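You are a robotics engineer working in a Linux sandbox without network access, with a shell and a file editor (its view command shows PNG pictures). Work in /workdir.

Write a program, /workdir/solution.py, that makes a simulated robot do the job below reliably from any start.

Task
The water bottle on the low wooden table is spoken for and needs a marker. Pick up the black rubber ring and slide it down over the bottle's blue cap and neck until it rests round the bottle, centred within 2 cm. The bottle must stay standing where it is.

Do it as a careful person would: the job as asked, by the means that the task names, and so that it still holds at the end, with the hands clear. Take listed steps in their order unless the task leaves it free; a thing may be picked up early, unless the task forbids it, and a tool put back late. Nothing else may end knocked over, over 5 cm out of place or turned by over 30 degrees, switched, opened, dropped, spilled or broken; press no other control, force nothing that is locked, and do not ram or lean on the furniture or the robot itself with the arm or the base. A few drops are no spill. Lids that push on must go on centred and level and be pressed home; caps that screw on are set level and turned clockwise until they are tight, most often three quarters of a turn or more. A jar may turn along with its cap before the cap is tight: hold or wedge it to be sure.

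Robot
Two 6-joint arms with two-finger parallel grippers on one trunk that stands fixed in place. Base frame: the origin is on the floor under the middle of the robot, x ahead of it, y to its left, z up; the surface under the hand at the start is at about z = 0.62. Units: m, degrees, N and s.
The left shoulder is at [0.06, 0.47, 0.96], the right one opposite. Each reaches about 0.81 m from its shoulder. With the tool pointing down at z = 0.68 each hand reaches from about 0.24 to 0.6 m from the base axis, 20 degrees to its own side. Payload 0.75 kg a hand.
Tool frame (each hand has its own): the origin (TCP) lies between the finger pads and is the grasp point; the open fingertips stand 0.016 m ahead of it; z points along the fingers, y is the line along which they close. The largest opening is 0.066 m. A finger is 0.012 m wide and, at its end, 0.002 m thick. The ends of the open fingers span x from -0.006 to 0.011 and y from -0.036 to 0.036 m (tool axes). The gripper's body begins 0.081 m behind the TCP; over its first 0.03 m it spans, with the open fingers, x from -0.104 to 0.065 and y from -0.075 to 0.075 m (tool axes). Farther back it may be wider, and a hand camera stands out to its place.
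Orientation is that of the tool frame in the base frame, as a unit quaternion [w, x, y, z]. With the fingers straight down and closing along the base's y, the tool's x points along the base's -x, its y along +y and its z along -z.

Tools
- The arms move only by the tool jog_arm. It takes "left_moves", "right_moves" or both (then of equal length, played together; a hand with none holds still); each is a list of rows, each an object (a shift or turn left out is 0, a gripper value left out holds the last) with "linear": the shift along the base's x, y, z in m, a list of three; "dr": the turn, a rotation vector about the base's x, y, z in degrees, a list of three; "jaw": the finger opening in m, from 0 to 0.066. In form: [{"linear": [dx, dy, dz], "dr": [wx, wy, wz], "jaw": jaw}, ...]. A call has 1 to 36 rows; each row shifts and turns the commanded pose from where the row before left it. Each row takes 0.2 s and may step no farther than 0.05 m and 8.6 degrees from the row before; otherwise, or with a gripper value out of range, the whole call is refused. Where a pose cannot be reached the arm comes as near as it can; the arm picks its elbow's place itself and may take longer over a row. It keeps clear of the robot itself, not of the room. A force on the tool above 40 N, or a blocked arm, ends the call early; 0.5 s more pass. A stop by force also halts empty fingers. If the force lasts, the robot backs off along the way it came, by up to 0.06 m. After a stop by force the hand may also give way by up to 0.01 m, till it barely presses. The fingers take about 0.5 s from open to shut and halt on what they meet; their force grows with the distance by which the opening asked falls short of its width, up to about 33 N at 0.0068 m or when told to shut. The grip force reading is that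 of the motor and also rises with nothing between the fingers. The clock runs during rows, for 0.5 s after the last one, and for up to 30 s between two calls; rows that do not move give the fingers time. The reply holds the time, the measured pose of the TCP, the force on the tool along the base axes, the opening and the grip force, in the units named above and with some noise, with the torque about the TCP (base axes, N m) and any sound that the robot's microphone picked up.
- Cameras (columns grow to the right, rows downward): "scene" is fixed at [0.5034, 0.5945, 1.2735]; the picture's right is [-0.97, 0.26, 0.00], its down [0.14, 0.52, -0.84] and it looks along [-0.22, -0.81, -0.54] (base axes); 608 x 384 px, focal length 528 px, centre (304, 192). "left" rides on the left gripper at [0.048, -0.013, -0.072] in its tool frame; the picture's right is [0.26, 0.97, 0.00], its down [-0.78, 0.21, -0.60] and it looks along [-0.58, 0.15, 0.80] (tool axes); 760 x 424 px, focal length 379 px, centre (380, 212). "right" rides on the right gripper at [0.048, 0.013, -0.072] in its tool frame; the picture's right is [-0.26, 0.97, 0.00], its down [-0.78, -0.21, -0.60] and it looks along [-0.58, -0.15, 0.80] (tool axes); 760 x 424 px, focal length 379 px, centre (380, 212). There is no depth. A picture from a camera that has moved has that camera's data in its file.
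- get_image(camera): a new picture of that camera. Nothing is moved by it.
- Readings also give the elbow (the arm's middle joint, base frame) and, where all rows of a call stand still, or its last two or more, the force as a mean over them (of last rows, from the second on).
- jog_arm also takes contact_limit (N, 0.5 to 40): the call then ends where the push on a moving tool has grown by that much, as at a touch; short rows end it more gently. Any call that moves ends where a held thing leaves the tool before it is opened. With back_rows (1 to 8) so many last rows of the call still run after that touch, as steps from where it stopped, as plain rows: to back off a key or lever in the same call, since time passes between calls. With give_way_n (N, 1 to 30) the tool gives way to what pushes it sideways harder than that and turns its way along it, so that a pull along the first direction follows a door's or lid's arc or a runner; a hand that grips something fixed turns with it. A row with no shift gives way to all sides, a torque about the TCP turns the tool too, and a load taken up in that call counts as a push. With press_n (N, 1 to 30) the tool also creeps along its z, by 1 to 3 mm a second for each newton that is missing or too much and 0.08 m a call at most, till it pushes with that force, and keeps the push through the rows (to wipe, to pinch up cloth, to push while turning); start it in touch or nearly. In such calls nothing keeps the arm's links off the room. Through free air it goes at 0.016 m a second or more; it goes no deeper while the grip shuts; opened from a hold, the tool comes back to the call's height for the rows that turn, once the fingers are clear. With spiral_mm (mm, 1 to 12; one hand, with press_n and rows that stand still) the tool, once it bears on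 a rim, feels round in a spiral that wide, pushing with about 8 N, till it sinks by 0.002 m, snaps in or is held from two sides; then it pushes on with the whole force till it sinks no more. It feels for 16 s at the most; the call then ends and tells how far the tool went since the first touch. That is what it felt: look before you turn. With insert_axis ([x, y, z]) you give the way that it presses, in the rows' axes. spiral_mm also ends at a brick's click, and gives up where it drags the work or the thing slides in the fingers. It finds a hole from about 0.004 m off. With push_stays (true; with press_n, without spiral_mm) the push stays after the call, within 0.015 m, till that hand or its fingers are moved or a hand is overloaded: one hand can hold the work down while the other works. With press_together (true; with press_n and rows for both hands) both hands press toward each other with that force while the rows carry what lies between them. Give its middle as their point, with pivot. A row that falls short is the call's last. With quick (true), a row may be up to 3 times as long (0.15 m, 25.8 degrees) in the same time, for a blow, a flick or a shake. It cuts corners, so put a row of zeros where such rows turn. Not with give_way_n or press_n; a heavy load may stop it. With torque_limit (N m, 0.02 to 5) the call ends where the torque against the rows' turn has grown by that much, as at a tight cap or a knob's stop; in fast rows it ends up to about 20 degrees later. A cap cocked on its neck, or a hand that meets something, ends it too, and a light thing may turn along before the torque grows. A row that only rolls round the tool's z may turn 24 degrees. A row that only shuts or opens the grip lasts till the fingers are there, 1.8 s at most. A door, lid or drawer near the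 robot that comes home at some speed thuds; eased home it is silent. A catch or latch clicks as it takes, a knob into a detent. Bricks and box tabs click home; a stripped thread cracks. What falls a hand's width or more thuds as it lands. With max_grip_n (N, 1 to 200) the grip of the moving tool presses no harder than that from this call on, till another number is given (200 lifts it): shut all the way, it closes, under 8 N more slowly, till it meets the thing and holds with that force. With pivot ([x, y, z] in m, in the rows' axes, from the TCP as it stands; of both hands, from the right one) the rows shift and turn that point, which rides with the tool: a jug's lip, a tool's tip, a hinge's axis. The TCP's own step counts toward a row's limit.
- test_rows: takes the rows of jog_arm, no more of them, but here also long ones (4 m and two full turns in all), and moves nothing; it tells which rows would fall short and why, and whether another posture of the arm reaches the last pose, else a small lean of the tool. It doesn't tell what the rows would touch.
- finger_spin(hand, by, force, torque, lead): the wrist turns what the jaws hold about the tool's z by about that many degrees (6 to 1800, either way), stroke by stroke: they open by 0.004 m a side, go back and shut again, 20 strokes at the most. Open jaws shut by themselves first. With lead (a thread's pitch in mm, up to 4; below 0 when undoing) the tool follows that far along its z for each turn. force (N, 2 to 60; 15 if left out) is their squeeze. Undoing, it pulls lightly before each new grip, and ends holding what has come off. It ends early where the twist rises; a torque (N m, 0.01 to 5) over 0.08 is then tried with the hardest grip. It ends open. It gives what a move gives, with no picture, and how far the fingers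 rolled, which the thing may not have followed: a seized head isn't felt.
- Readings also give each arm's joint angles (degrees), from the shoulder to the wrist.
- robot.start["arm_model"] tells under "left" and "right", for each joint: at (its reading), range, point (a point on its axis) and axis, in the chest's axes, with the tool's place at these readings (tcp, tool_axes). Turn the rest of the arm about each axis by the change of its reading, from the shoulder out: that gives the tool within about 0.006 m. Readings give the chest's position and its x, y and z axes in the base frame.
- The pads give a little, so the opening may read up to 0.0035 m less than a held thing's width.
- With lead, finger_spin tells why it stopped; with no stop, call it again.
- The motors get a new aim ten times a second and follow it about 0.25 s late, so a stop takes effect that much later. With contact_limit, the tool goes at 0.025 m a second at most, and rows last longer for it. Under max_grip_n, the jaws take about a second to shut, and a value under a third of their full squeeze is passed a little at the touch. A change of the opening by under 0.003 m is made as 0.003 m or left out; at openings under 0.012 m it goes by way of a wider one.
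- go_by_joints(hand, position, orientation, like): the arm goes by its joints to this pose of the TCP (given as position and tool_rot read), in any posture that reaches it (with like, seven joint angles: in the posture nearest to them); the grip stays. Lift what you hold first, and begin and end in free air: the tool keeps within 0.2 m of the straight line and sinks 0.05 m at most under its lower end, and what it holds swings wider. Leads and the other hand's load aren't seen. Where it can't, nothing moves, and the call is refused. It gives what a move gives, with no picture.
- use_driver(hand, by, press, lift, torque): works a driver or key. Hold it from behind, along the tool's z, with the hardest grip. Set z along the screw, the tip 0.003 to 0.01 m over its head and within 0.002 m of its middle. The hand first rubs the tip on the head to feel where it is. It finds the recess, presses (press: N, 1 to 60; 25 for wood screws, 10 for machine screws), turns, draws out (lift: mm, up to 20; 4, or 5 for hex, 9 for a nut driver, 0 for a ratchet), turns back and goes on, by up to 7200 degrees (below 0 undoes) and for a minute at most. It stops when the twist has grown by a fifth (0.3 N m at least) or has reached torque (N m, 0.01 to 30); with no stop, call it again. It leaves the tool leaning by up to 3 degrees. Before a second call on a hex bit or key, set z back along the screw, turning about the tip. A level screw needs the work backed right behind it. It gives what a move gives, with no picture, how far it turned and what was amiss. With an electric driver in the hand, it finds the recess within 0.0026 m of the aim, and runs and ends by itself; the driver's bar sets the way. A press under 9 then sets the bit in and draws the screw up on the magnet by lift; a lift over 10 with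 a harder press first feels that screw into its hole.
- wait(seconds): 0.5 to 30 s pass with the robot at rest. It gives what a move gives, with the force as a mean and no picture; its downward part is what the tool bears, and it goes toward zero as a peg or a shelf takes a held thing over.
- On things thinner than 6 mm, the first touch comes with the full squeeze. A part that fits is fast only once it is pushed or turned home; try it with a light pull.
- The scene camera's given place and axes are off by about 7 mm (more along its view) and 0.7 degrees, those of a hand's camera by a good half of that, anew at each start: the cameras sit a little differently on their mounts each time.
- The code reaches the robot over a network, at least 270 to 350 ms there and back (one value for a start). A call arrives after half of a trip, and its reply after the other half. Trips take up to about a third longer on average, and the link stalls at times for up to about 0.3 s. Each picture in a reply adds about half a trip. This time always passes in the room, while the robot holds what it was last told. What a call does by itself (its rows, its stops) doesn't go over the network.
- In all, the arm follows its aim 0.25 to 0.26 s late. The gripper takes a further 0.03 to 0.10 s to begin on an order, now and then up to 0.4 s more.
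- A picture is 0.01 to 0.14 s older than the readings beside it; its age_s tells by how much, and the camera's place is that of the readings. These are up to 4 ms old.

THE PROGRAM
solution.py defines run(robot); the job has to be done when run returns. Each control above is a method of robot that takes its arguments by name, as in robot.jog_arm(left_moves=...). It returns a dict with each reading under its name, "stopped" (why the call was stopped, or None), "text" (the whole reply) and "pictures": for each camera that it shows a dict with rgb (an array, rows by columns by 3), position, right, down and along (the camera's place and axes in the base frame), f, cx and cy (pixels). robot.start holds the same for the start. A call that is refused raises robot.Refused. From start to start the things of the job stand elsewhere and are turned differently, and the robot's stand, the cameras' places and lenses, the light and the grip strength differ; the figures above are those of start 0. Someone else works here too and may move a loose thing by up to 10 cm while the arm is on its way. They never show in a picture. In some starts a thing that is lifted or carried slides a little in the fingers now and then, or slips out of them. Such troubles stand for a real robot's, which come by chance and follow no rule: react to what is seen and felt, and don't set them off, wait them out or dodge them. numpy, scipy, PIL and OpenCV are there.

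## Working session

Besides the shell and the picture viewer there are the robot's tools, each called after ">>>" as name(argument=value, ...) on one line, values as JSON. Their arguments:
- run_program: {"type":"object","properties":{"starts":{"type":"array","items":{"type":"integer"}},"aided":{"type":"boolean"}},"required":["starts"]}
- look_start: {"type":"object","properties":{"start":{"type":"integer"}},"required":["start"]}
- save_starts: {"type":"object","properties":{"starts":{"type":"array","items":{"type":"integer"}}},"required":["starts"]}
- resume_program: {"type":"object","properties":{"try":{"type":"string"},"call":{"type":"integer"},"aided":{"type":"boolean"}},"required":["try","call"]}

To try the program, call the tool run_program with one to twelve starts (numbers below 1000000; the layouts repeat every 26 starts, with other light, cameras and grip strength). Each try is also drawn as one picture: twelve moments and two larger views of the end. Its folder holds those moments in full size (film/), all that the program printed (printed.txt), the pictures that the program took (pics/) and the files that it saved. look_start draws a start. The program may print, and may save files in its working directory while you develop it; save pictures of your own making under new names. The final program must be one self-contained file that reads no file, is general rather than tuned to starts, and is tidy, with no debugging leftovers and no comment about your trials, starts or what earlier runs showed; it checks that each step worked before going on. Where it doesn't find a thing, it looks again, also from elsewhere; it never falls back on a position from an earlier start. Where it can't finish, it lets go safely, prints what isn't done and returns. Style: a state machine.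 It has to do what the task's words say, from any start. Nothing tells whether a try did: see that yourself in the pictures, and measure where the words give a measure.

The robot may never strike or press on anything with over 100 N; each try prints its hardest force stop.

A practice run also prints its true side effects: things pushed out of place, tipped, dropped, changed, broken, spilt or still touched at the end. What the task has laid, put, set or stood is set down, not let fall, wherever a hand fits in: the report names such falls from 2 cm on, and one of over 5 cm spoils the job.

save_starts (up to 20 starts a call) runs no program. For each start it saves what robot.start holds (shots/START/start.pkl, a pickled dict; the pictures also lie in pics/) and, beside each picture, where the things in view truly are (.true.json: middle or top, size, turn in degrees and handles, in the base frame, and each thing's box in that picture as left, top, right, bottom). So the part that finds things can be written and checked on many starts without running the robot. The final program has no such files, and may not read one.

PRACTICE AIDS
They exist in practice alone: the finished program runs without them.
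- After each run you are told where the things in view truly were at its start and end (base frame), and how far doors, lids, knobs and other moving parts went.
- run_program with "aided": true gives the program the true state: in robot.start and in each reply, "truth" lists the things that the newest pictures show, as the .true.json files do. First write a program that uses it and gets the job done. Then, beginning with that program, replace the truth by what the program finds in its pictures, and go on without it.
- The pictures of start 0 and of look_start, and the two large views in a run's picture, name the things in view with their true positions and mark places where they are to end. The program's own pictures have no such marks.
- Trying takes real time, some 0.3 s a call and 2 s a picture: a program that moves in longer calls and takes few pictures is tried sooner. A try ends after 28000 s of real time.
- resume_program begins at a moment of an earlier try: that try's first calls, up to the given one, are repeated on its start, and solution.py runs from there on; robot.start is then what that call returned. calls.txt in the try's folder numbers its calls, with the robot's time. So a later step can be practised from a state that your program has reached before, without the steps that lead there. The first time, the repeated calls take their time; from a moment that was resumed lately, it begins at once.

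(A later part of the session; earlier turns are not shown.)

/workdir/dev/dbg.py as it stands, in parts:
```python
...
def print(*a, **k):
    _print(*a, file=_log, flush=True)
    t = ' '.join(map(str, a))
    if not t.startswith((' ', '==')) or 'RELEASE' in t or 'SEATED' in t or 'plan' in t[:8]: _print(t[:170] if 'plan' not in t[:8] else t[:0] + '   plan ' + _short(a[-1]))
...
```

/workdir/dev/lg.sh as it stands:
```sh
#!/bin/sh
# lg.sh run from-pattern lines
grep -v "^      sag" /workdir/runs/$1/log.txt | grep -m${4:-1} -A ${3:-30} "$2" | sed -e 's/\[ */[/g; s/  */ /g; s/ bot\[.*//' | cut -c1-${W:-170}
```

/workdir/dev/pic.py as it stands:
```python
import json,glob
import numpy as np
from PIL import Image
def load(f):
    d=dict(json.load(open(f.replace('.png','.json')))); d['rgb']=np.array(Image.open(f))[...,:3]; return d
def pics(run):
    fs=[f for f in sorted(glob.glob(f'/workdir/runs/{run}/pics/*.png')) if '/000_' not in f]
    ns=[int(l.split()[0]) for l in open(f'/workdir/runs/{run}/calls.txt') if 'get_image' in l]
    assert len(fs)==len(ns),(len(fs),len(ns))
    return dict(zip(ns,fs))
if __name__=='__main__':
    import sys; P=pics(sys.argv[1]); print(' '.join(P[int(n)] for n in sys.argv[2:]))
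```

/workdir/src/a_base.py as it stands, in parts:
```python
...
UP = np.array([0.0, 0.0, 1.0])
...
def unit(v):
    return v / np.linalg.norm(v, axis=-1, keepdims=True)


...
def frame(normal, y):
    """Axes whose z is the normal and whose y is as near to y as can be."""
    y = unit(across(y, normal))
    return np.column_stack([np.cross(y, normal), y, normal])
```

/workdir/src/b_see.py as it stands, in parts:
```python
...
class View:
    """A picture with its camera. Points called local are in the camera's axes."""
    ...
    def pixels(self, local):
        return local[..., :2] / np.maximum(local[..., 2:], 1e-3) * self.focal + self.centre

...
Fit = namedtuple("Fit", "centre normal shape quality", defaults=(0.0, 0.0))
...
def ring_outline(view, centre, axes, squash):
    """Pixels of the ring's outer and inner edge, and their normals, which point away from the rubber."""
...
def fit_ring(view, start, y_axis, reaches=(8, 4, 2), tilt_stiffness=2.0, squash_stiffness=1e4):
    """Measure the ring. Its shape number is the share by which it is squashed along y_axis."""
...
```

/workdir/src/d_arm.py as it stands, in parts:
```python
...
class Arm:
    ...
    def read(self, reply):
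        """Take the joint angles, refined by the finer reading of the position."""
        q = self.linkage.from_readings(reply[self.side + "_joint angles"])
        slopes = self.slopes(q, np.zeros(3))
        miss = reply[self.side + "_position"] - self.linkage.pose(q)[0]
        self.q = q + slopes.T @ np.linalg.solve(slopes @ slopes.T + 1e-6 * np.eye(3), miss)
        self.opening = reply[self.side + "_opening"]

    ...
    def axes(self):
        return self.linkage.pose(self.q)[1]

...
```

```bash
cd /workdir; f(){ W=175 sh dev/lg.sh $1 "$2" $3 1 | sed -e 's/load \[[^]]*\]//' | awk '/== verify/{exit} {print}'; }; for s in 12 14; do f 030_start$s "== grip" 5; f 030_start$s "== carry" 60; echo; done
```

```text
== grip #22 t=32.1 ring[0.4, 0.089, 0.623] t0
 jaw (0.0265,) 0.025 2.2 ring[0.399, 0.09, 0.623] t0
 ring #24 [2.06 -17.36 99.18] base [396.29 88.31 619.49] n [0.02 0.08] sh 0.277 q 0.64 ring[0.399, 0.09, 0.623] t0
 ring #24 [1.94 -16.92 96.94] base [395.21 88.29 621.5 ] n [0.12 0. ] sh 0.317 q 0.59 ring[0.399, 0.09, 0.623] t0
 ring #24 [1.99 -17.05 97.64] base [395.55 88.32 620.88] n [0.12 0.11] sh 0.302 q 0.69 ring[0.399, 0.09, 0.623] t0
== lift #24 t=34.9 ring[0.399, 0.09, 0.623] t0
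== carry #28 t=42.0 ring[0.382, 0.092, 0.904] t2
 mv #30 l n8 to [317.29 190.27 906.28] err [2.36 -1.04 6.37] dq [0.34 -0.68 -0.39 -0.39 0.09 0.49]  F [9.0, -11.6, -2.4] e2.04 op 25.0
 ring #31 [1.89 -16.59 96.1 ] base [313.53 194.34 908.38] n [1.4 -0.39] sh 0.302 q 0.71 ring[0.315, 0.194, 0.909] t2
 CAP #31 [-5.05 -46.46 156.4 ] base [322.31 178.89 843.1 ] n [-0.94 -0.02] sh -0.215 q 0.53 ring[0.315, 0.194, 0.909] t2
== lower #31 t=45.6 ring[0.315, 0.194, 0.909] t2
 mv #32 l n7 to [329.42 160.63 882.85] err [-0.53 2.41 -2.53] dq [0.19 0.06 0.42 -0.08 -0.11 0.42]  F [-7.9, 10.1, 1.7] e2.21 op 25.0
 mv #33 l n2 to [330.1 156.76 885.56] err [0.06 -1.37 0.18] dq [-0.12 0.13 -0.23 0.02 0.03 0.12]  F [2.0, -0.1, -9.0] e2.24 op 25.0
 ring #34 [1.87 -16.53 95.89] base [326.03 161.04 887.92] n [0.26 -0.31] sh 0.302 q 0.72 ring[0.329, 0.161, 0.888] t2
 CAP #34 [17.64 -54.37 121.46] base [324.61 180.08 843.53] n [-0.09 -0.41] sh 0.422 q 0.44 ring[0.329, 0.161, 0.888] t2
 mv #35 l n4 to [338.54 156.9 867.93] err [-0.43 -0.52 0.59] dq [-0.13 -0.18 0.18 0.12 -0.27 -0.51]  F [-0.1, -2.2, 6.3] e2.21 op 25.0
 ring #36 [1.87 -16.52 95.78] base [334.66 161.18 870.16] n [-0.11 0.11] sh 0.302 q 0.75 ring[0.337, 0.161, 0.87] t3
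 CAP #36 [13.58 -48.2 102.64] base [324.79 180.9 843.67] n [0.09 -0.47] sh 0.420 q 0.36 ring[0.337, 0.161, 0.87] t3
== sight #36 t=53.0 ring[0.337, 0.161, 0.87] t3
 mv #37 l n8 to [309.55 194.3 859.13] err [1.32 -0.4 2.58] dq [0.26 -0.2 -0.32 -0.39 0.31 0.75]  F [8.7, -12.4, -4.2] e1.67 op 25.0
 ring #38 [1.86 -16.49 95.71] base [305.36 198.47 861.53] n [-0.11 0.9 ] sh 0.302 q 0.72 ring[0.308, 0.198, 0.861] t3
 CAP #38 [-7.96 -10.82 124.15] base [319.47 177.17 844.65] n [0. 0.] sh -0.218 q 0.35 ring[0.308, 0.198, 0.861] t3
 mv #39 l n6 to [325.81 166.22 854.84] err [-1.73 1.01 -2.7 ] dq [-0.17 0.25 0.21 0.19 0.08 -0.11]  F [-7.4, 10.8, 1.3] e2.02 op 25.0
 mv #40 l n2 to [327.14 164.35 857.43] err [-0.33 -0.7 -0.1 ] dq [0.05 0.16 -0.26 -0.41 0.29 -0.21]  F [3.3, -5.1, -6.1] e2.04 op 25.0
 ring #41 [1.85 -16.51 95.98] base [323.43 168.63 859.41] n [0.2 0.6] sh 0.302 q 0.76 ring[0.326, 0.169, 0.859] t3
 CAP #41 [11.16 -30.77 103.85] base [323.64 178.99 843.78] n [0. -0.] sh -0.233 q 0.58 ring[0.326, 0.169, 0.859] t3
 sighted [322.59 178.54 848.29]
== centre #41 t=61.2 ring[0.326, 0.169, 0.859] t3
 mv #42 l n1 to [328.28 169.82 858.63] err [0.43 0.1 1.23] dq [0.03 -0.29 0.2 0.1 -0.3 0. ]  F [10.0, -11.8, -4.3] e2.00 op 25.0
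 mv #43 l n1 to [327.72 173.38 852.64] err [0.35 1. -0.39] dq [0.17 -0.07 0.2 -0.1 -0.2 0.2 ]  F [0.4, -0.8, 4.5] e1.98 op 25.0
 ring #44 [1.73 -16.54 95.63] base [323.55 177.18 854.57] n [0.65 0.12] sh 0.302 q 0.56 ring[0.326, 0.178, 0.854] t2
== seat_ring #44 t=65.0 ring[0.326, 0.178, 0.854] t2
 mv #45 l n1 to [326.69 174.44 847.46] err [-0.09 -0.06 0.17] dq [-0.01 -0.03 0.01 -0.01 -0.01 0. ]  F [-7.5, 8.1, 1.9] e1.98 op 25.0
 RELEASE miss [-0.06 -0.31 1.17] seatings 1 q [-50.09 26.49 98.39 5.6 50.49 -7. ]
== release #46 t=66.8 ring[0.325, 0.179, 0.85] t0
 jaw (0.029599999999999998,) 0.0295 1.0 ring[0.325, 0.179, 0.85] t0
 jaw (0.0327,) 0.0326 0.1 ring[0.325, 0.179, 0.85] t0
 jaw (0.0358,) 0.0358 0.9 ring[0.326, 0.178, 0.848] t20
 jaw (0.0389,) 0.0389 0.1 ring[0.326, 0.178, 0.848] t21
 jaw (0.066,) 0.0658 0.1 ring[0.326, 0.178, 0.848] t21

== grip #29 t=46.7 ring[0.307, -0.035, 0.623] t0
 jaw (0.0265,) 0.0257 2.7 ring[0.305, -0.036, 0.623] t0
 ring #31 [1.61 -14.15 94.57] base [309.78 -22.7 623.01] n [0.11 0.04] sh 0.257 q 0.71 ring[0.305, -0.036, 0.623] t0
 ring #31 [1.55 -13.72 92.39] base [309.2 -21.39 624.71] n [0.09 -0.13] sh 0.297 q 0.66 ring[0.305, -0.036, 0.623] t0
 ring #31 [1.61 -14.16 94.62] base [309.79 -22.73 622.97] n [0.21 0.07] sh 0.257 q 0.72 ring[0.305, -0.036, 0.623] t0
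== lift #31 t=49.7 ring[0.305, -0.036, 0.623] t0
== carry #35 t=57.2 ring[0.308, -0.004, 0.904] t1
 mv #37 l n12 to [481.36 126.42 899.13] err [-0.07 0.14 2.88] dq [-0.07 -0.74 0.82 0.23 -0.93 0.23]  F [-15.3, 11.8, -1.0] e1.65 op 25.
 ring #38 [1.61 -13.94 95.02] base [477.54 129.82 902.84] n [-0.94 0.37] sh 0.257 q 0.86 ring[0.478, 0.121, 0.902] t1
 CAP #38 [-4.88 -43.11 149.6 ] base [495.92 110.12 846.75] n [-0.3 0.02] sh 0.222 q 0.53 ring[0.478, 0.121, 0.902] t1
== lower #38 t=61.7 ring[0.478, 0.121, 0.902] t1
 mv #39 l n6 to [495.14 98.6 886.9 ] err [-0.22 -0.38 -0.27] dq [-0.08 -0.07 0.19 0.12 -0.26 -0.4 ]  F [-16.9, 15.4, -2.0] e1.18 op 25.7
 ring #40 [1.61 -13.94 95.02] base [491.12 101.78 890.65] n [-0.11 0.11] sh 0.257 q 0.90 ring[0.492, 0.093, 0.89] t1
 CAP #40 [13.27 -47.68 121.77] base [494.49 110. 846.94] n [-0. -0.37] sh 0.214 q 0.66 ring[0.492, 0.093, 0.89] t1
 mv #41 l n4 to [503.88 95.04 868.7 ] err [-0.83 0.16 -0.7 ] dq [0.03 0.08 -0.04 -0.24 0.25 -0.24]  F [-18.4, 13.9, -1.9] e1.04 op 25.7
 ring #42 [1.6 -13.95 94.96] base [500.15 98.37 872.64] n [0.33 0.08] sh 0.257 q 0.84 ring[0.5, 0.09, 0.872] t1
 CAP #42 [10.86 -39.39 103.51] base [494.63 109.21 846.99] n [0.29 0. ] sh 0.214 q 0.55 ring[0.5, 0.09, 0.872] t1
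== sight #42 t=67.2 ring[0.5, 0.09, 0.872] t1
 mv #43 l n7 to [473.91 123.15 858.29] err [2.02 -0.5 -0.03] dq [0.15 0.5 -0.9 -0.17 0.63 0.25]  F [15.6, -14.7, -2.5] e1.79 op 25.7
 ring #44 [1.61 -13.94 95.02] base [470.16 126.39 862.07] n [0.35 0.03] sh 0.257 q 0.82 ring[0.47, 0.118, 0.861] t1
 CAP #44 [-0.96 -6.57 127.71] base [495.92 110.72 847.23] n [-0. 0.] sh 0.216 q 0.47 ring[0.47, 0.118, 0.861] t1
 mv #45 l n6 to [498.8 102.87 859.39] err [-2.32 0.24 0.63] dq [-0.17 -0.43 0.66 0.13 -0.17 0.07]  F [-17.3, 13.8, -0.8] e1.25 op 25.7
 ring #46 [1.6 -13.96 95.06] base [495.01 106.33 862.89] n [0.04 -0.06] sh 0.257 q 0.86 ring[0.495, 0.098, 0.862] t1
 CAP #46 [5.51 -27.05 103.77] base [494.86 109.61 847.02] n [0. -0.] sh 0.213 q 0.57 ring[0.495, 0.098, 0.862] t1
 sighted [494.93 109.69 851.33]
== centre #46 t=73.6 ring[0.495, 0.098, 0.862] t1
 mv #47 l n1 to [500.33 104.22 854.6 ] err [1.17 -0.67 0.44] dq [0.02 0.02 -0.08 0. -0.28 -0.1 ]  F [-11.4, 8.7, 1.0] e1.25 op 25.7
 ring #48 [1.6 -13.96 95.05] base [496.51 107.68 858.16] n [0.2 -0.25] sh 0.257 q 0.85 ring[0.497, 0.099, 0.858] t1
 mv #49 l n1 to [498.9 105.45 851.28] err [-0.73 0.15 -1.47] dq [-0.04 -0.09 0.46 0. -0.42 0. ]  F [4.7, -3.5, 4.8] e1.28 op 25.7
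 ring #50 [1.57 -13.95 95.04] base [494.94 108.68 855.02] n [0.33 -0.33] sh 0.257 q 0.78 ring[0.496, 0.1, 0.854] t1
 mv #51 l n1 to [498.94 106.5 851.68] err [-0.28 0.6 0.38] dq [0.02 0.01 -0.14 0.02 0.36 0. ]  F [-11.0, 8.5, -3.3] e1.28 op 25.7
 ring #52 [1.59 -13.97 95.24] base [495.19 109.67 855.76] n [0.57 -0.52] sh 0.257 q 0.82 ring[0.496, 0.101, 0.855] t2
 mv #53 l n1 to [500.71 105.24 855.48] err [1.38 -0.8 3.21] dq [0.03 0.01 -0.62 0. 0.42 0. ]  F [-1.6, 0.3, 0.5] e1.24 op 25.7
 ring #54 [1.61 -13.96 95.06] base [496.6 108.43 858.99] n [0.34 -0.3 ] sh 0.257 q 0.86 ring[0.497, 0.1, 0.858] t1
 mv #55 l n1 to [500.2 105.66 851.48] err [0.25 -0.13 -1.32] dq [0. -0.05 0.39 -0. -0.61 0. ]  F [1.4, -1.3, 3.9] e1.27 op 25.7
 ring #56 [1.59 -13.96 95.08] base [496.07 109.01 855.33] n [0.37 -0.36] sh 0.257 q 0.84 ring[0.497, 0.1, 0.855] t1
 mv #57 l n1 to [499.69 106.4 850.77] err [-0.02 0.49 -0.13] dq [0.01 -0.01 0.04 0.1 0.04 0. ]  F [10.2, -9.1, 2.8] e1.27 op 25.7
 ring #58 [1.59 -13.96 95.26] base [495.94 109.76 854.43] n [0.5 -0.54] sh 0.257 q 0.78 ring[0.496, 0.101, 0.854] t2
 mv #59 l n1 to [499.47 106.61 850.77] err [0.22 0.5 0.16] dq [0.05 -0. -0.03 0. 0.09 0. ]  F [-7.6, 6.7, -1.7] e1.27 op 25.7
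 ring #60 [1.58 -13.96 95.25] base [495.75 109.93 854.34] n [0.57 -0.59] sh 0.257 q 0.75 ring[0.496, 0.101, 0.854] t2
 mv #61 l n1 to [499.06 106.01 850.58] err [-0.14 -0.16 -0.28] dq [-0.02 0.03 0. -0.02 -0.02 -0.1 ]  F [-7.2, 6.9, -2.9] e1.27 op 25.7
 ring #62 [1.56 -13.93 95.11] base [495.22 109.41 854.45] n [0.6 -0.6] sh 0.257 q 0.73 ring[0.495, 0.101, 0.854] t2
== seat_ring #62 t=88.5 ring[0.495, 0.101, 0.854] t2
 mv #63 l n1 to [498.84 106.17 847.98] err [0.07 -0.12 -0.46] dq [-0.03 0.04 0.03 0.09 -0.1 -0. ]  F [-8.2, 8.4, 2.2] e1.27 op 25.7
 RELEASE miss [0.08 -0.14 0.54] seatings 1 q [-39.45 52.57 54.02 -0.71 62.38 -0.4 ]
== release #64 t=90.5 ring[0.495, 0.101, 0.851] t2
 jaw (0.029599999999999998,) 0.0298 1.6 ring[0.495, 0.101, 0.85] t0
 jaw (0.0329,) 0.0329 0.6 ring[0.495, 0.101, 0.849] t0
 jaw (0.036,) 0.036 0.1 ring[0.492, 0.1, 0.846] t28
 jaw (0.039099999999999996,) 0.0391 0.0 ring[0.492, 0.1, 0.846] t28
 jaw (0.066,) 0.066 0.2 ring[0.492, 0.1, 0.846] t28
```

```bash
cd /workdir; cat > dev/tring.py <<'E'
import sys,re; sys.path.insert(0,'dev')
from pic import *
exec(open('src/a_base.py').read()); exec(open('src/b_see.py').read())
np.set_printoptions(precision=2,suppress=True,linewidth=200)
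def logged(run,n):
    l=[l for l in open(f'runs/{run}/log.txt') if l.startswith(f'   ring #{n} ')][-1]
    a=[np.array(x.split(),float) for x in re.findall(r'\[([^\],]*)\]',l)[:3]]
    return a[0]/1000,np.radians(a[2]),float(re.search(r'sh (\S+)',l)[1])
def yax(v,side): return unit(np.array([0.97,0.21,0.15]) if side=='left' else np.array([0.97,-0.21,-0.15]))
if __name__=='__main__':
  tiles=[]
  for run,n in [(a.split(':')[0],int(a.split(':')[1])) for a in sys.argv[1:]]:
    fn=pics(run)[n]; v=View(load(fn)); c,nn,sh=logged(run,n); y=yax(v,'left' if 'left' in fn else 'right')
    f=fit_ring(v,Fit(c,v.axes.T@UP,sh),y,(4,2,2),2,1e4); print(run,n,c*1000,f.centre*1000,f.quality)
    p,_=ring_outline(v,f.centre,frame(f.normal,y),f.shape); o=np.round(v.pixels(f.centre)).astype(int)-80; o=np.maximum(o,0)
    im=(255*(v.rgb[o[1]:o[1]+160,o[0]:o[0]+160]/255)**.55).astype(np.uint8); im=cv2.resize(im,None,fx=4,fy=4,interpolation=cv2.INTER_CUBIC)
    for q in p: cv2.circle(im,tuple(np.round((q-o+.5)*4-.5).astype(int).tolist()),1,(255,0,0),-1)
    tiles.append(im)
  Image.fromarray(np.vstack([np.hstack(tiles[i:i+2]) for i in range(0,len(tiles),2)])).save('dev/z.png')
E
python3 dev/tring.py 030_start12:24 030_start12:34 030_start14:31 030_start14:40
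```

```text
030_start12 24 [  1.99 -17.05  97.64] [  1.9  -16.48  95.32] 0.85625
030_start12 34 [  1.87 -16.53  95.89] [  1.91 -16.4   95.19] 0.93125
030_start14 31 [  1.61 -14.16  94.62] [  1.65 -14.17  94.78] 0.74375
030_start14 40 [  1.61 -13.94  95.02] [  1.63 -13.91  94.8 ] 0.93125
```

View /workdir/dev/z.png

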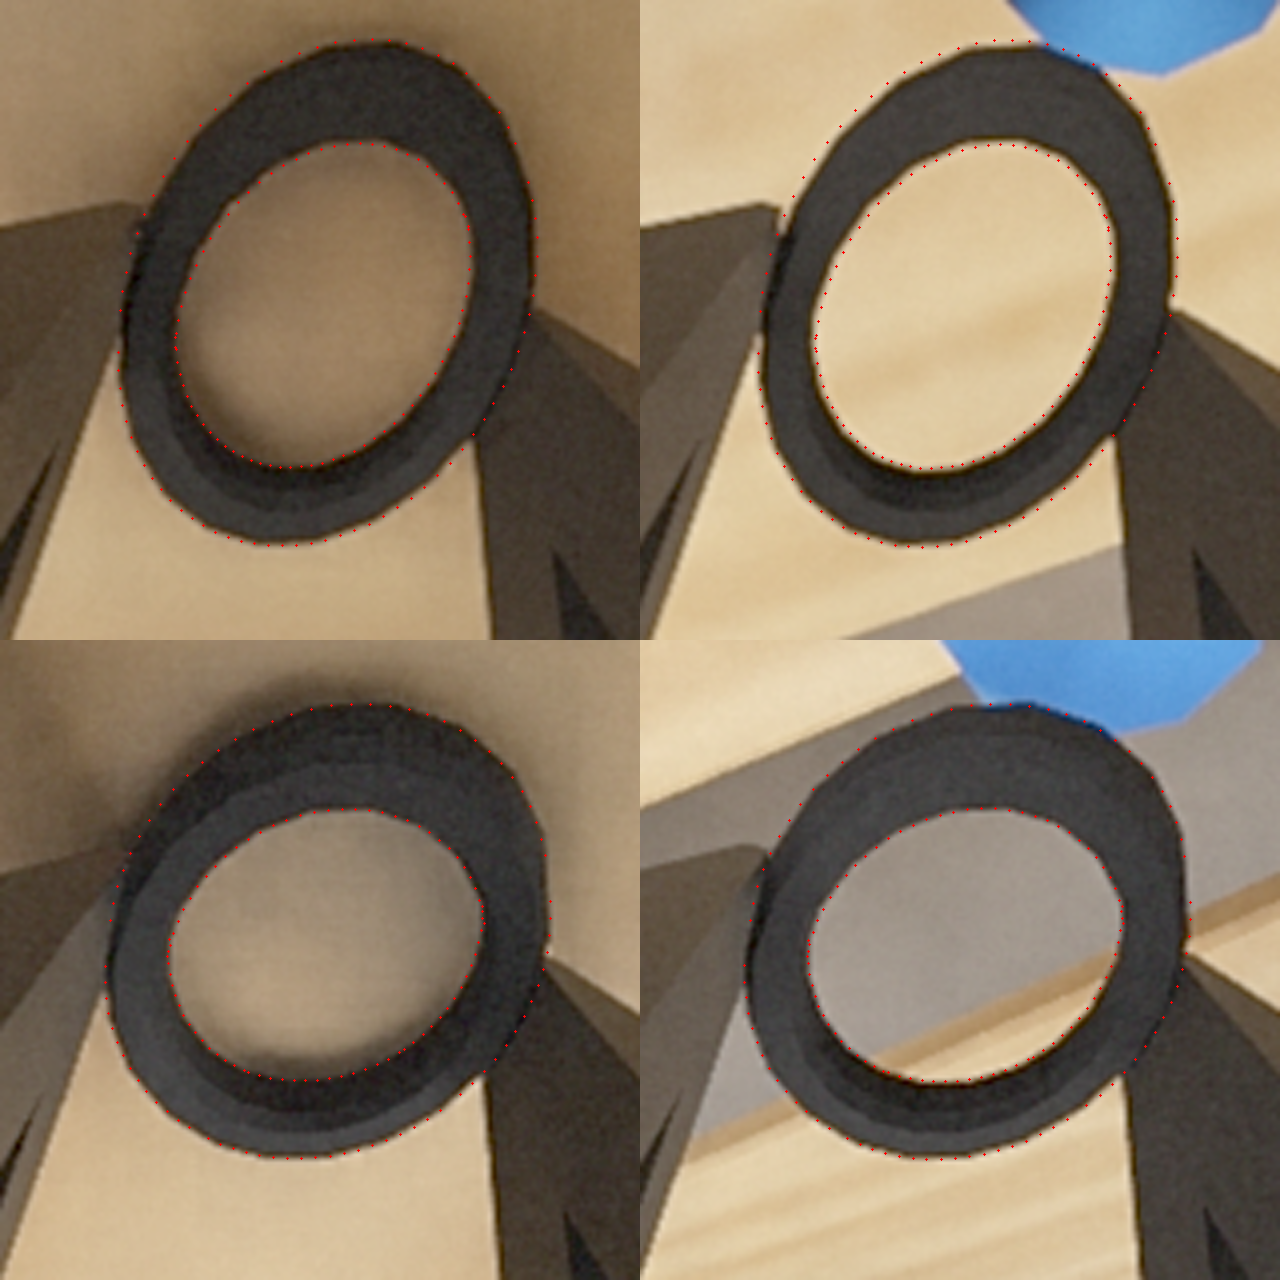

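```bash
cd /workdir; wc -l src/*.py; cat src/a_base.py src/b_see.py
```

```text
   84 src/a_base.py
  303 src/b_see.py
  179 src/c_plan.py
  143 src/d_arm.py
  424 src/e_job.py
 1133 total
"""Put the black rubber ring on the water bottle, level and centred on its blue cap.

The job is a state machine (class Job). The scene camera tells roughly where the ring and the cap
are. All fine work is done from the hand camera, which sees fingertips, ring and cap in one picture,
so that the errors of the arm's readings drop out. Lengths are in m and angles in degrees.
"""
from collections import namedtuple

import cv2
import numpy as np
from scipy import ndimage
from scipy.optimize import least_squares
from scipy.spatial.transform import Rotation

UP = np.array([0.0, 0.0, 1.0])
TABLE_Z = 0.62

RING_RADIUS = 0.0154  # of the wall's centre line
RING_HALF = 0.0025  # half the wall's width and height
RING_CHAMFER = 0.0012
RING_WIDTH = 2 * (RING_RADIUS + RING_HALF)
RING_Z = TABLE_Z + RING_HALF

CAP_Z = TABLE_Z + 0.225  # height of the cap's upper rim
CAP_TOP_RADIUS, CAP_SKIRT_RADIUS, CAP_HEIGHT, CAP_SIDES = 0.0143, 0.0153, 0.0077, 10
SEAT_HEIGHT = 0.0043  # of the ring's middle over the rim, when the ring comes to bear

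JAW_WIDE = 0.066
JAW_OPEN = 0.050
JAW_FREE = 0.0375  # just clear of the ring
JAW_HOLD = 0.0265  # the soft ring is held only once it is squashed this far
JAW_STEP = 0.0031  # the least change that the jaws make
TIP = np.array([0.0025, 0.0, 0.016])  # middle of the fingertips' ends, tool axes
TIP_HALF_WIDTH = 0.005
TIP_CLEARANCE = 0.0008  # over the table, as the fingers close

TRAVEL_Z = CAP_Z + 0.055  # fingertip height at which the hand passes over the bottle
HOVER = np.array([0.015, 0.0, -0.06])  # from a thing to the fingertips at the first close look, tool axes


def unit(v):
    return v / np.linalg.norm(v, axis=-1, keepdims=True)


def grid(*steps):
    return np.stack(np.meshgrid(*steps), -1).reshape(-1, len(steps))


def turn(axis, degrees):
    """Rotation matrices about 'x', 'y' or 'z', one for each angle."""
    vector = np.multiply.outer(np.radians(degrees), np.eye(3)["xyz".index(axis)])
    return Rotation.from_rotvec(vector.reshape(-1, 3)).as_matrix().reshape(*np.shape(degrees), 3, 3)


def attitude(yaw, tilt):
    """Tool axes with the fingers down, their ends level, and tilted toward the heading yaw."""
    return turn("z", yaw) @ turn("y", 180.0 - np.asarray(tilt))


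def angle_between(a, b):
    return np.degrees(np.arccos(np.clip(a @ b, -1, 1)))


def align(a, b):
    """The smallest rotation that takes direction a to direction b."""
    return Rotation.align_vectors(b, a)[0].as_matrix()


def rotation_vector(start, end):
    """The turn from one set of axes to another."""
    return Rotation.from_matrix(end @ start.T).as_rotvec(degrees=True)


def across(v, normal):
    """The part of v at right angles to the normal."""
    return v - normal * (v @ normal)


def frame(normal, y):
    """Axes whose z is the normal and whose y is as near to y as can be."""
    y = unit(across(y, normal))
    return np.column_stack([np.cross(y, normal), y, normal])


# ------------------------------------------------------------------ finding things in pictures

class View:
    """A picture with its camera. Points called local are in the camera's axes."""

    def __init__(self, picture):
        self.rgb = np.asarray(picture["rgb"], np.float32)
        self.origin = np.array(picture["position"], float)
        self.axes = Rotation.from_matrix(
            np.column_stack([picture["right"], picture["down"], picture["along"]])).as_matrix()
        self.focal = picture["f"]
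        self.centre = np.array([picture["cx"], picture["cy"]]) - 0.5

    def turn_about(self, pivot, rotation):
        self.origin = pivot + rotation @ (self.origin - pivot)
        self.axes = rotation @ self.axes

    def local(self, points):
        return (points - self.origin) @ self.axes

    def base(self, local):
        return self.origin + local @ self.axes.T

    def pixels(self, local):
        return local[..., :2] / np.maximum(local[..., 2:], 1e-3) * self.focal + self.centre

    def ray(self, pixel):
        return np.append((pixel - self.centre) / self.focal, 1.0)

    def on_level(self, pixel, z):
        """Where a pixel's ray meets the height z, or None."""
        way = self.axes @ self.ray(pixel)
        distance = (z - self.origin[2]) / way[2] if way[2] < 0 else -1
        return self.origin + distance * way if distance > 0 else None

    def sample(self, image, pixels):
        """An image's values at a grid of pixels, and which of these lie inside the picture."""
        inside = ((pixels >= 0) & (pixels <= np.array(image.shape[1::-1]) - 1)).all(-1)
        pixels = np.clip(pixels, -10, 1e4).astype(np.float32)
        return cv2.remap(image, pixels[..., 0], pixels[..., 1], cv2.INTER_CUBIC), inside


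MAP_STEP = 0.0015
MAP = np.stack(np.meshgrid(np.arange(0.12, 0.78, MAP_STEP), np.arange(-0.6, 0.7, MAP_STEP), RING_Z,
                           indexing="ij"), -1)[:, :, 0]


def table_map(view):
    """The picture as seen straight down on the table, and which parts of that the camera sees."""
    return view.sample(view.rgb, view.pixels(view.local(MAP)))


def find_ring(view, least_score=0.72):
    """The place on the table of a black circle of the ring's size, lighter inside and out, or None."""
    top, seen = table_map(view)
    light = np.where(seen, np.log(np.clip(top[..., 0], 0, 255) + 12), np.nan).astype(np.float32)
    darkest = cv2.erode(np.where(seen, light, 9), np.ones((3, 3), np.uint8))

    def shifted(image, radius, angle):
        offset = np.round(radius / MAP_STEP * np.array([np.cos(angle), np.sin(angle)])).astype(int)
        return np.roll(image, -offset, (0, 1))

    total, count = np.zeros(seen.shape), np.zeros(seen.shape)
    for angle in np.linspace(0, 2 * np.pi, 20, endpoint=False):
        around = np.minimum(shifted(light, 0.0235, angle), shifted(light, 0.006, angle))
        contrast = np.clip(around - shifted(darkest, RING_RADIUS, angle), -0.3, 0.9)
        total += np.nan_to_num(contrast)
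        count += np.isfinite(contrast)
    score = ndimage.uniform_filter(total / np.maximum(count, 11), 3)
    best = np.unravel_index(score.argmax(), score.shape)
    return MAP[best].copy() if score[best] > least_score else None


def is_blue(colours):
    red, green, blue = np.moveaxis(colours, -1, 0)
    return (blue - red > 0.25 * (blue + red) + 5) & (blue > 0.9 * green)


def shows_cap(view, place):
    """Whether the picture has the cap's colour around a place on its top."""
    steps = np.linspace(-0.008, 0.008, 9)
    colours, inside = view.sample(view.rgb, view.pixels(view.local(place + grid(steps, steps, [0])[None])))
    return (is_blue(colours) & inside).mean() > 0.25


def find_cap(view):
    """The place of the cap: a blue spot of its size at its height, with a pale neck below. Or None."""
    labels, _ = ndimage.label(ndimage.binary_opening(is_blue(cv2.GaussianBlur(view.rgb, (0, 0), 0.8))))
    found = []
    for number, box in enumerate(ndimage.find_objects(labels), 1):
        rows, columns = np.nonzero(labels[box] == number)
        pixel = np.array([columns.mean() + box[1].start, rows.mean() + box[0].start])
        place = view.on_level(pixel, CAP_Z - 0.002)
        if place is None or not (0.15 < place[0] < 0.8 and abs(place[1]) < 0.7):
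            continue
        size = len(rows) / (np.pi * (CAP_TOP_RADIUS * view.focal / view.local(place)[2]) ** 2)
        body = place - np.linspace(0.03, 0.09, 7)[None, :, None] * UP
        colours, inside = view.sample(view.rgb, view.pixels(view.local(body)))
        pale = (colours[..., 2] > 0.8 * colours[..., 0]) & (colours.min(-1) > 70)
        if 0.3 < size < 1.8:
            found.append((abs(np.log(size)) + 1.5 * (inside & ~pale).mean(), place))
    misfit, place = min(found, key=lambda option: option[0], default=(np.inf, None))
    return np.array([place[0], place[1], CAP_Z]) if misfit < 1.4 else None


def find_free_spots(views, ring):
    """Spots between the two arms that some picture shows to be bare table for 6 cm around."""
    free = np.zeros(MAP.shape[:2], bool)
    from_ring = np.linalg.norm(MAP - ring, axis=-1)
    for view in views:
        top, seen = table_map(view)
        beside_ring = seen & (from_ring > 0.035) & (from_ring < 0.06)
        if beside_ring.any():
            tone = np.log(np.clip(cv2.blur(top, (3, 3)), 0, 255) + 10)
            tone -= np.median(tone[beside_ring], 0)
            wood = seen & (np.abs(tone.mean(-1)) < 0.45) & (np.abs(tone[..., 0] - tone[..., 1]) < 0.11)
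            wood &= np.abs(tone[..., 0] - tone[..., 2]) < 0.3
            free |= ndimage.distance_transform_edt(wood | (from_ring < 0.035)) * MAP_STEP > 0.06
    free &= (np.abs(MAP[..., 1]) < 0.3) & (MAP[..., 0] > 0.25) & (MAP[..., 0] < 0.52) & (from_ring > 0.04)
    return list(MAP[::14, ::14][free[::14, ::14]])


# ------------------------------------------------------------------ measuring ring, cap and fingertips

# A fitted thing, in the camera's axes. Quality is the share of its outline that the picture bears out.
Fit = namedtuple("Fit", "centre normal shape quality", defaults=(0.0, 0.0))

RING_SECTION = np.array([(a * r, b * h) for a in (-1, 1) for b in (-1, 1) for r, h in
                         ((RING_HALF, RING_HALF - RING_CHAMFER), (RING_HALF - RING_CHAMFER, RING_HALF))])
RING_SPOKES = np.linspace(0, 2 * np.pi, 80, endpoint=False)
FINGER_EDGES = np.array([[(0.0099, 0.0127, -0.025), (0.005, 0.0016, 0)], [(0.005, 0, 0), (-0.005, 0, 0)],
                         [(-0.005, 0, 0), (-0.0138, 0.0023, -0.025)]])  # from the middle of a finger's end
EDGE_STEP, EDGE_SIDE = 0.25, 8  # pixels between samples across an edge; samples to either side of it


def outward_normals(tangents, points):
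    normals = unit(tangents[:, ::-1] * [1, -1])
    return normals * np.sign(((points - points.mean(0)) * normals).sum())


def ring_outline(view, centre, axes, squash):
    """Pixels of the ring's outer and inner edge, and their normals, which point away from the rubber."""
    spokes = np.column_stack([np.cos(RING_SPOKES), np.sin(RING_SPOKES) * (1 - squash)]) @ axes[:, :2].T
    middle = view.pixels(centre + RING_RADIUS * spokes)
    normals = outward_normals(np.roll(middle, -1, 0) - np.roll(middle, 1, 0), middle)
    corners = view.pixels(centre + spokes[:, None] * (RING_RADIUS + RING_SECTION[:, :1])
                          + RING_SECTION[:, 1:] * axes[:, 2])
    reach, each = (corners * normals[:, None]).sum(2), np.arange(len(spokes))
    return np.r_[corners[each, reach.argmax(1)], corners[each, reach.argmin(1)]], np.r_[normals, -normals]


def cap_outline(view, centre, axes, phase):
    """Pixels of the cap's upper rim, then of its lower rim, with their outward normals."""
    angles = phase + np.arange(CAP_SIDES + 1) * 2 * np.pi / CAP_SIDES
    spokes = np.column_stack([np.cos(angles), np.sin(angles)]) @ axes[:, :2].T
    side, share = np.repeat(np.arange(CAP_SIDES), 6), np.tile(np.linspace(0.12, 0.88, 6), CAP_SIDES)[:, None]
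    points, normals = [], []
    for radius, depth in ((CAP_TOP_RADIUS, 0), (CAP_SKIRT_RADIUS, CAP_HEIGHT)):
        corners = view.pixels(centre - depth * axes[:, 2] + radius * spokes)
        tangents = corners[side + 1] - corners[side]
        points.append(corners[side] + share * tangents)
        normals.append(outward_normals(tangents, points[-1]))
    return np.concatenate(points), np.concatenate(normals)


def finger_outline(view, centre, axes, opening):
    """Pixels of the edges of both fingers near their ends, with their outward normals."""
    points, normals = [], []
    for side in (-1, 1):
        for start, end in view.pixels(centre + ((FINGER_EDGES + [0, opening / 2, 0]) * [1, side, 1]) @ axes.T):
            points.append(np.linspace(start, end, 16)[2:-2])
            normals.append(np.tile(side * unit((end - start)[::-1] * [-1, 1]), (12, 1)))
    return np.concatenate(points), np.concatenate(normals)


def best_centre(view, image, centre, points, normals, shifts):
    """Of an outline's shifted centres, the one at which the image rises most from inside to outside."""
    centres = centre + shifts
    scales = (centre[2] / centres[:, 2])[:, None, None]
    moved = view.pixels(centres)[:, None] + scales * (points - view.pixels(centre))
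    (outer, seen), (inner, _) = (view.sample(image, moved + k * normals) for k in (3, -3))
    return centres[np.nansum(np.clip(outer - inner, -0.2, 0.5) * seen, 1).argmax()]


def nearest_edges(view, image, points, normals, reach, strength):
    """The strongest edge along each normal: its pixel, its strength, and the values before and behind it."""
    steps = np.arange(-reach - EDGE_SIDE * EDGE_STEP, reach + EDGE_SIDE * EDGE_STEP + 0.01, EDGE_STEP)
    values, inside = view.sample(image, points[:, None] + steps[:, None] * normals[:, None])
    score = strength(np.gradient(values, EDGE_STEP, axis=1))
    each, at = np.arange(len(points)), score[:, EDGE_SIDE:-EDGE_SIDE].argmax(1) + EDGE_SIDE
    before, peak, after = (score[each, at + k] for k in (-2, 0, 2))
    finer = np.clip((before - after) / np.minimum(before - 2 * peak + after, -1e-6), -2, 2) * EDGE_STEP
    edges = points + (steps[at] + finer)[:, None] * normals
    return edges, peak * inside.all(1), values[each, at - EDGE_SIDE], values[each, at + EDGE_SIDE]


def fit_outline(outline, edges_of, start, y_axis, reaches, stiffness):
    """Fit a centre, a normal and one shape number to edges, searching ever closer to the outline.

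    Stiffness says how firmly the normal (about x, about y), the shape number and the edges' common
    bias keep to their starting values.
    """
    axes = frame(start.normal, y_axis)

    def tilted(x):
        return axes @ Rotation.from_rotvec([x[3], x[4], 0]).as_matrix()

    def misfit(x):
        gaps = ((outline(x[:3], tilted(x), x[5])[0] - edges) * normals).sum(1) + x[6]
        gaps = gaps[usable] / np.sqrt(1 + np.abs(gaps[usable]) / max(0.4, reach / 8))
        return np.r_[gaps, np.multiply(stiffness[0], x[3:5]), stiffness[1] * (x[5] - start.shape), stiffness[2] * x[6]]

    x = np.r_[start.centre, 0, 0, start.shape, 0]
    for reach in reaches:
        points, normals = outline(x[:3], tilted(x), x[5])
        edges, usable = edges_of(points, normals, reach)
        if usable.sum() < 12:
            return start._replace(quality=0.0)
        x = least_squares(misfit, x, x_scale=[0.001] * 3 + [0.02] * 3 + [0.5], max_nfev=15).x
    borne_out = (np.abs(misfit(x)[:usable.sum()]) < 0.55).sum() / len(usable)
    return Fit(x[:3], tilted(x)[:, 2], x[5], borne_out)


def fit_ring(view, start, y_axis, reaches=(8, 4, 2), tilt_stiffness=2.0, squash_stiffness=1e4):
    """Measure the ring. Its shape number is the share by which it is squashed along y_axis."""
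    image = cv2.GaussianBlur(view.rgb.max(2), (0, 0), 0.6)

    def edges_of(points, normals, reach):
        edges, peak, rubber, beyond = nearest_edges(view, image, points, normals, reach, lambda slope: slope)
        return edges, (peak > 8) & (rubber < 110) & (beyond > 1.3 * rubber + 25)

    return fit_outline(lambda *pose: ring_outline(view, *pose), edges_of, start, y_axis, reaches,
                       (tilt_stiffness, squash_stiffness, 1.0))


def hidden_pixels(view, ring, tips, axes, opening):
    """The pixels that the held ring and the fingers cover, and a few more. All is in the camera's axes."""
    hidden = np.zeros(view.rgb.shape[:2], np.uint8)
    rubber = ring_outline(view, ring.centre, frame(ring.normal, axes[:, 1]), ring.shape)[0]
    cv2.fillPoly(hidden, [np.round(edge).astype(np.int32) for edge in np.split(rubber, 2)], 1)
    corners = np.concatenate([FINGER_EDGES[0], FINGER_EDGES[2]])
    corners[[0, 3]] += corners[[0, 3]] - corners[[1, 2]]
    for side in (-1, 1):
        finger = view.pixels(tips + ((corners + [0, opening / 2, 0]) * [1, side, 1]) @ axes.T)
        cv2.fillPoly(hidden, [np.round(finger).astype(np.int32)], 1)
    return cv2.dilate(hidden, np.ones((7, 7), np.uint8)).astype(np.float32)


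def fit_cap(view, start, y_axis, hidden, reaches, tilt_stiffness):
    """Measure the cap where it is not hidden. Its shape number is the turn of its corners."""
    image = cv2.GaussianBlur(view.rgb, (0, 0), 0.6)
    upper = np.arange(12 * CAP_SIDES) < 6 * CAP_SIDES

    def strength(slope):
        right_way = np.where(upper[:, None], slope[..., 2] < slope[..., 0], slope.sum(2) > 0)
        return np.linalg.norm(slope, axis=2) * right_way

    def edges_of(points, normals, reach):
        edges, peak, within, beyond = nearest_edges(view, image, points, normals, reach, strength)
        skirt_shows = ((points - np.roll(points, len(points) // 2, 0)) * normals).sum(1) > 1.5
        usable = np.where(upper, within[:, 2] > within[:, 0] + 12, skirt_shows & (beyond[:, 0] > 80))
        return edges, usable & (peak > 6) & (view.sample(hidden, edges[None])[0][0] < 0.5)

    return fit_outline(lambda *pose: cap_outline(view, *pose), edges_of, start, y_axis, reaches,
                       (tilt_stiffness, 1.0, 30.0))


def locate_cap(view, expected, within, y_axis, hidden, tilt_stiffness):
    """Search for the cap around the place where it is expected, and measure it."""
    red, _, blue = np.moveaxis(cv2.GaussianBlur(view.rgb, (0, 0), 1.5), -1, 0)
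    not_blue = np.where(hidden > 0.5, np.nan, -np.clip((blue - red) / (blue + red + 40), 0, 1))
    centre, normal, steps = view.local(expected), view.axes.T @ UP, np.linspace(-within, within, 55)
    points, normals = (part[:6 * CAP_SIDES] for part in cap_outline(view, centre, frame(normal, y_axis), 0))
    shifts = grid(steps, steps, steps[[19, 27, 35]]) @ view.axes
    centre = best_centre(view, not_blue, centre, points, normals, shifts)
    fits = [fit_cap(view, Fit(centre, normal, phase), y_axis, hidden, (6, 4, 2), tilt_stiffness)
            for phase in np.arange(3) * 2 * np.pi / (3 * CAP_SIDES)]
    return max(fits, key=lambda fit: fit.quality)


def locate_seated_ring(view, seat, y_axis):
    """Measure the ring on the cap, where it lies level or hangs over the rim to some side."""
    headings = turn("z", np.arange(0, 360, 45)) @ [1.0, 0.0, 0.0]
    poses = [(seat, UP)] + [(seat + out * heading - down * UP, unit(UP + slope * heading)) for heading in headings
                            for out, down, slope in ((0.004, 0.002, 0.5), (0.010, 0.007, 1.5))]
    fits = [fit_ring(view, Fit(view.local(centre), view.axes.T @ normal), y_axis, (14, 8, 4, 2))
            for centre, normal in poses]
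    return max(fits, key=lambda fit: fit.quality)


def locate_fingertips(view, expected, axes, opening):
    """Search for the middle of the open fingertips' ends, and measure it."""
    image = cv2.GaussianBlur(view.rgb.max(2), (0, 0), 0.6)
    centre, axes, steps = view.local(expected), view.axes.T @ axes, np.linspace(-0.016, 0.016, 25)
    centre = best_centre(view, np.log(image + 10), centre, *finger_outline(view, centre, axes, opening),
                         grid(steps, steps, steps))

    def edges_of(points, normals, reach):
        edges, peak = nearest_edges(view, image, points, normals, reach, lambda slope: slope)[:2]
        return edges, peak > 6

    return fit_outline(lambda *pose: finger_outline(view, *pose), edges_of, Fit(centre, axes[:, 2], opening),
                       axes[:, 1], (5, 2), (60.0, 1e6, 30.0))
```

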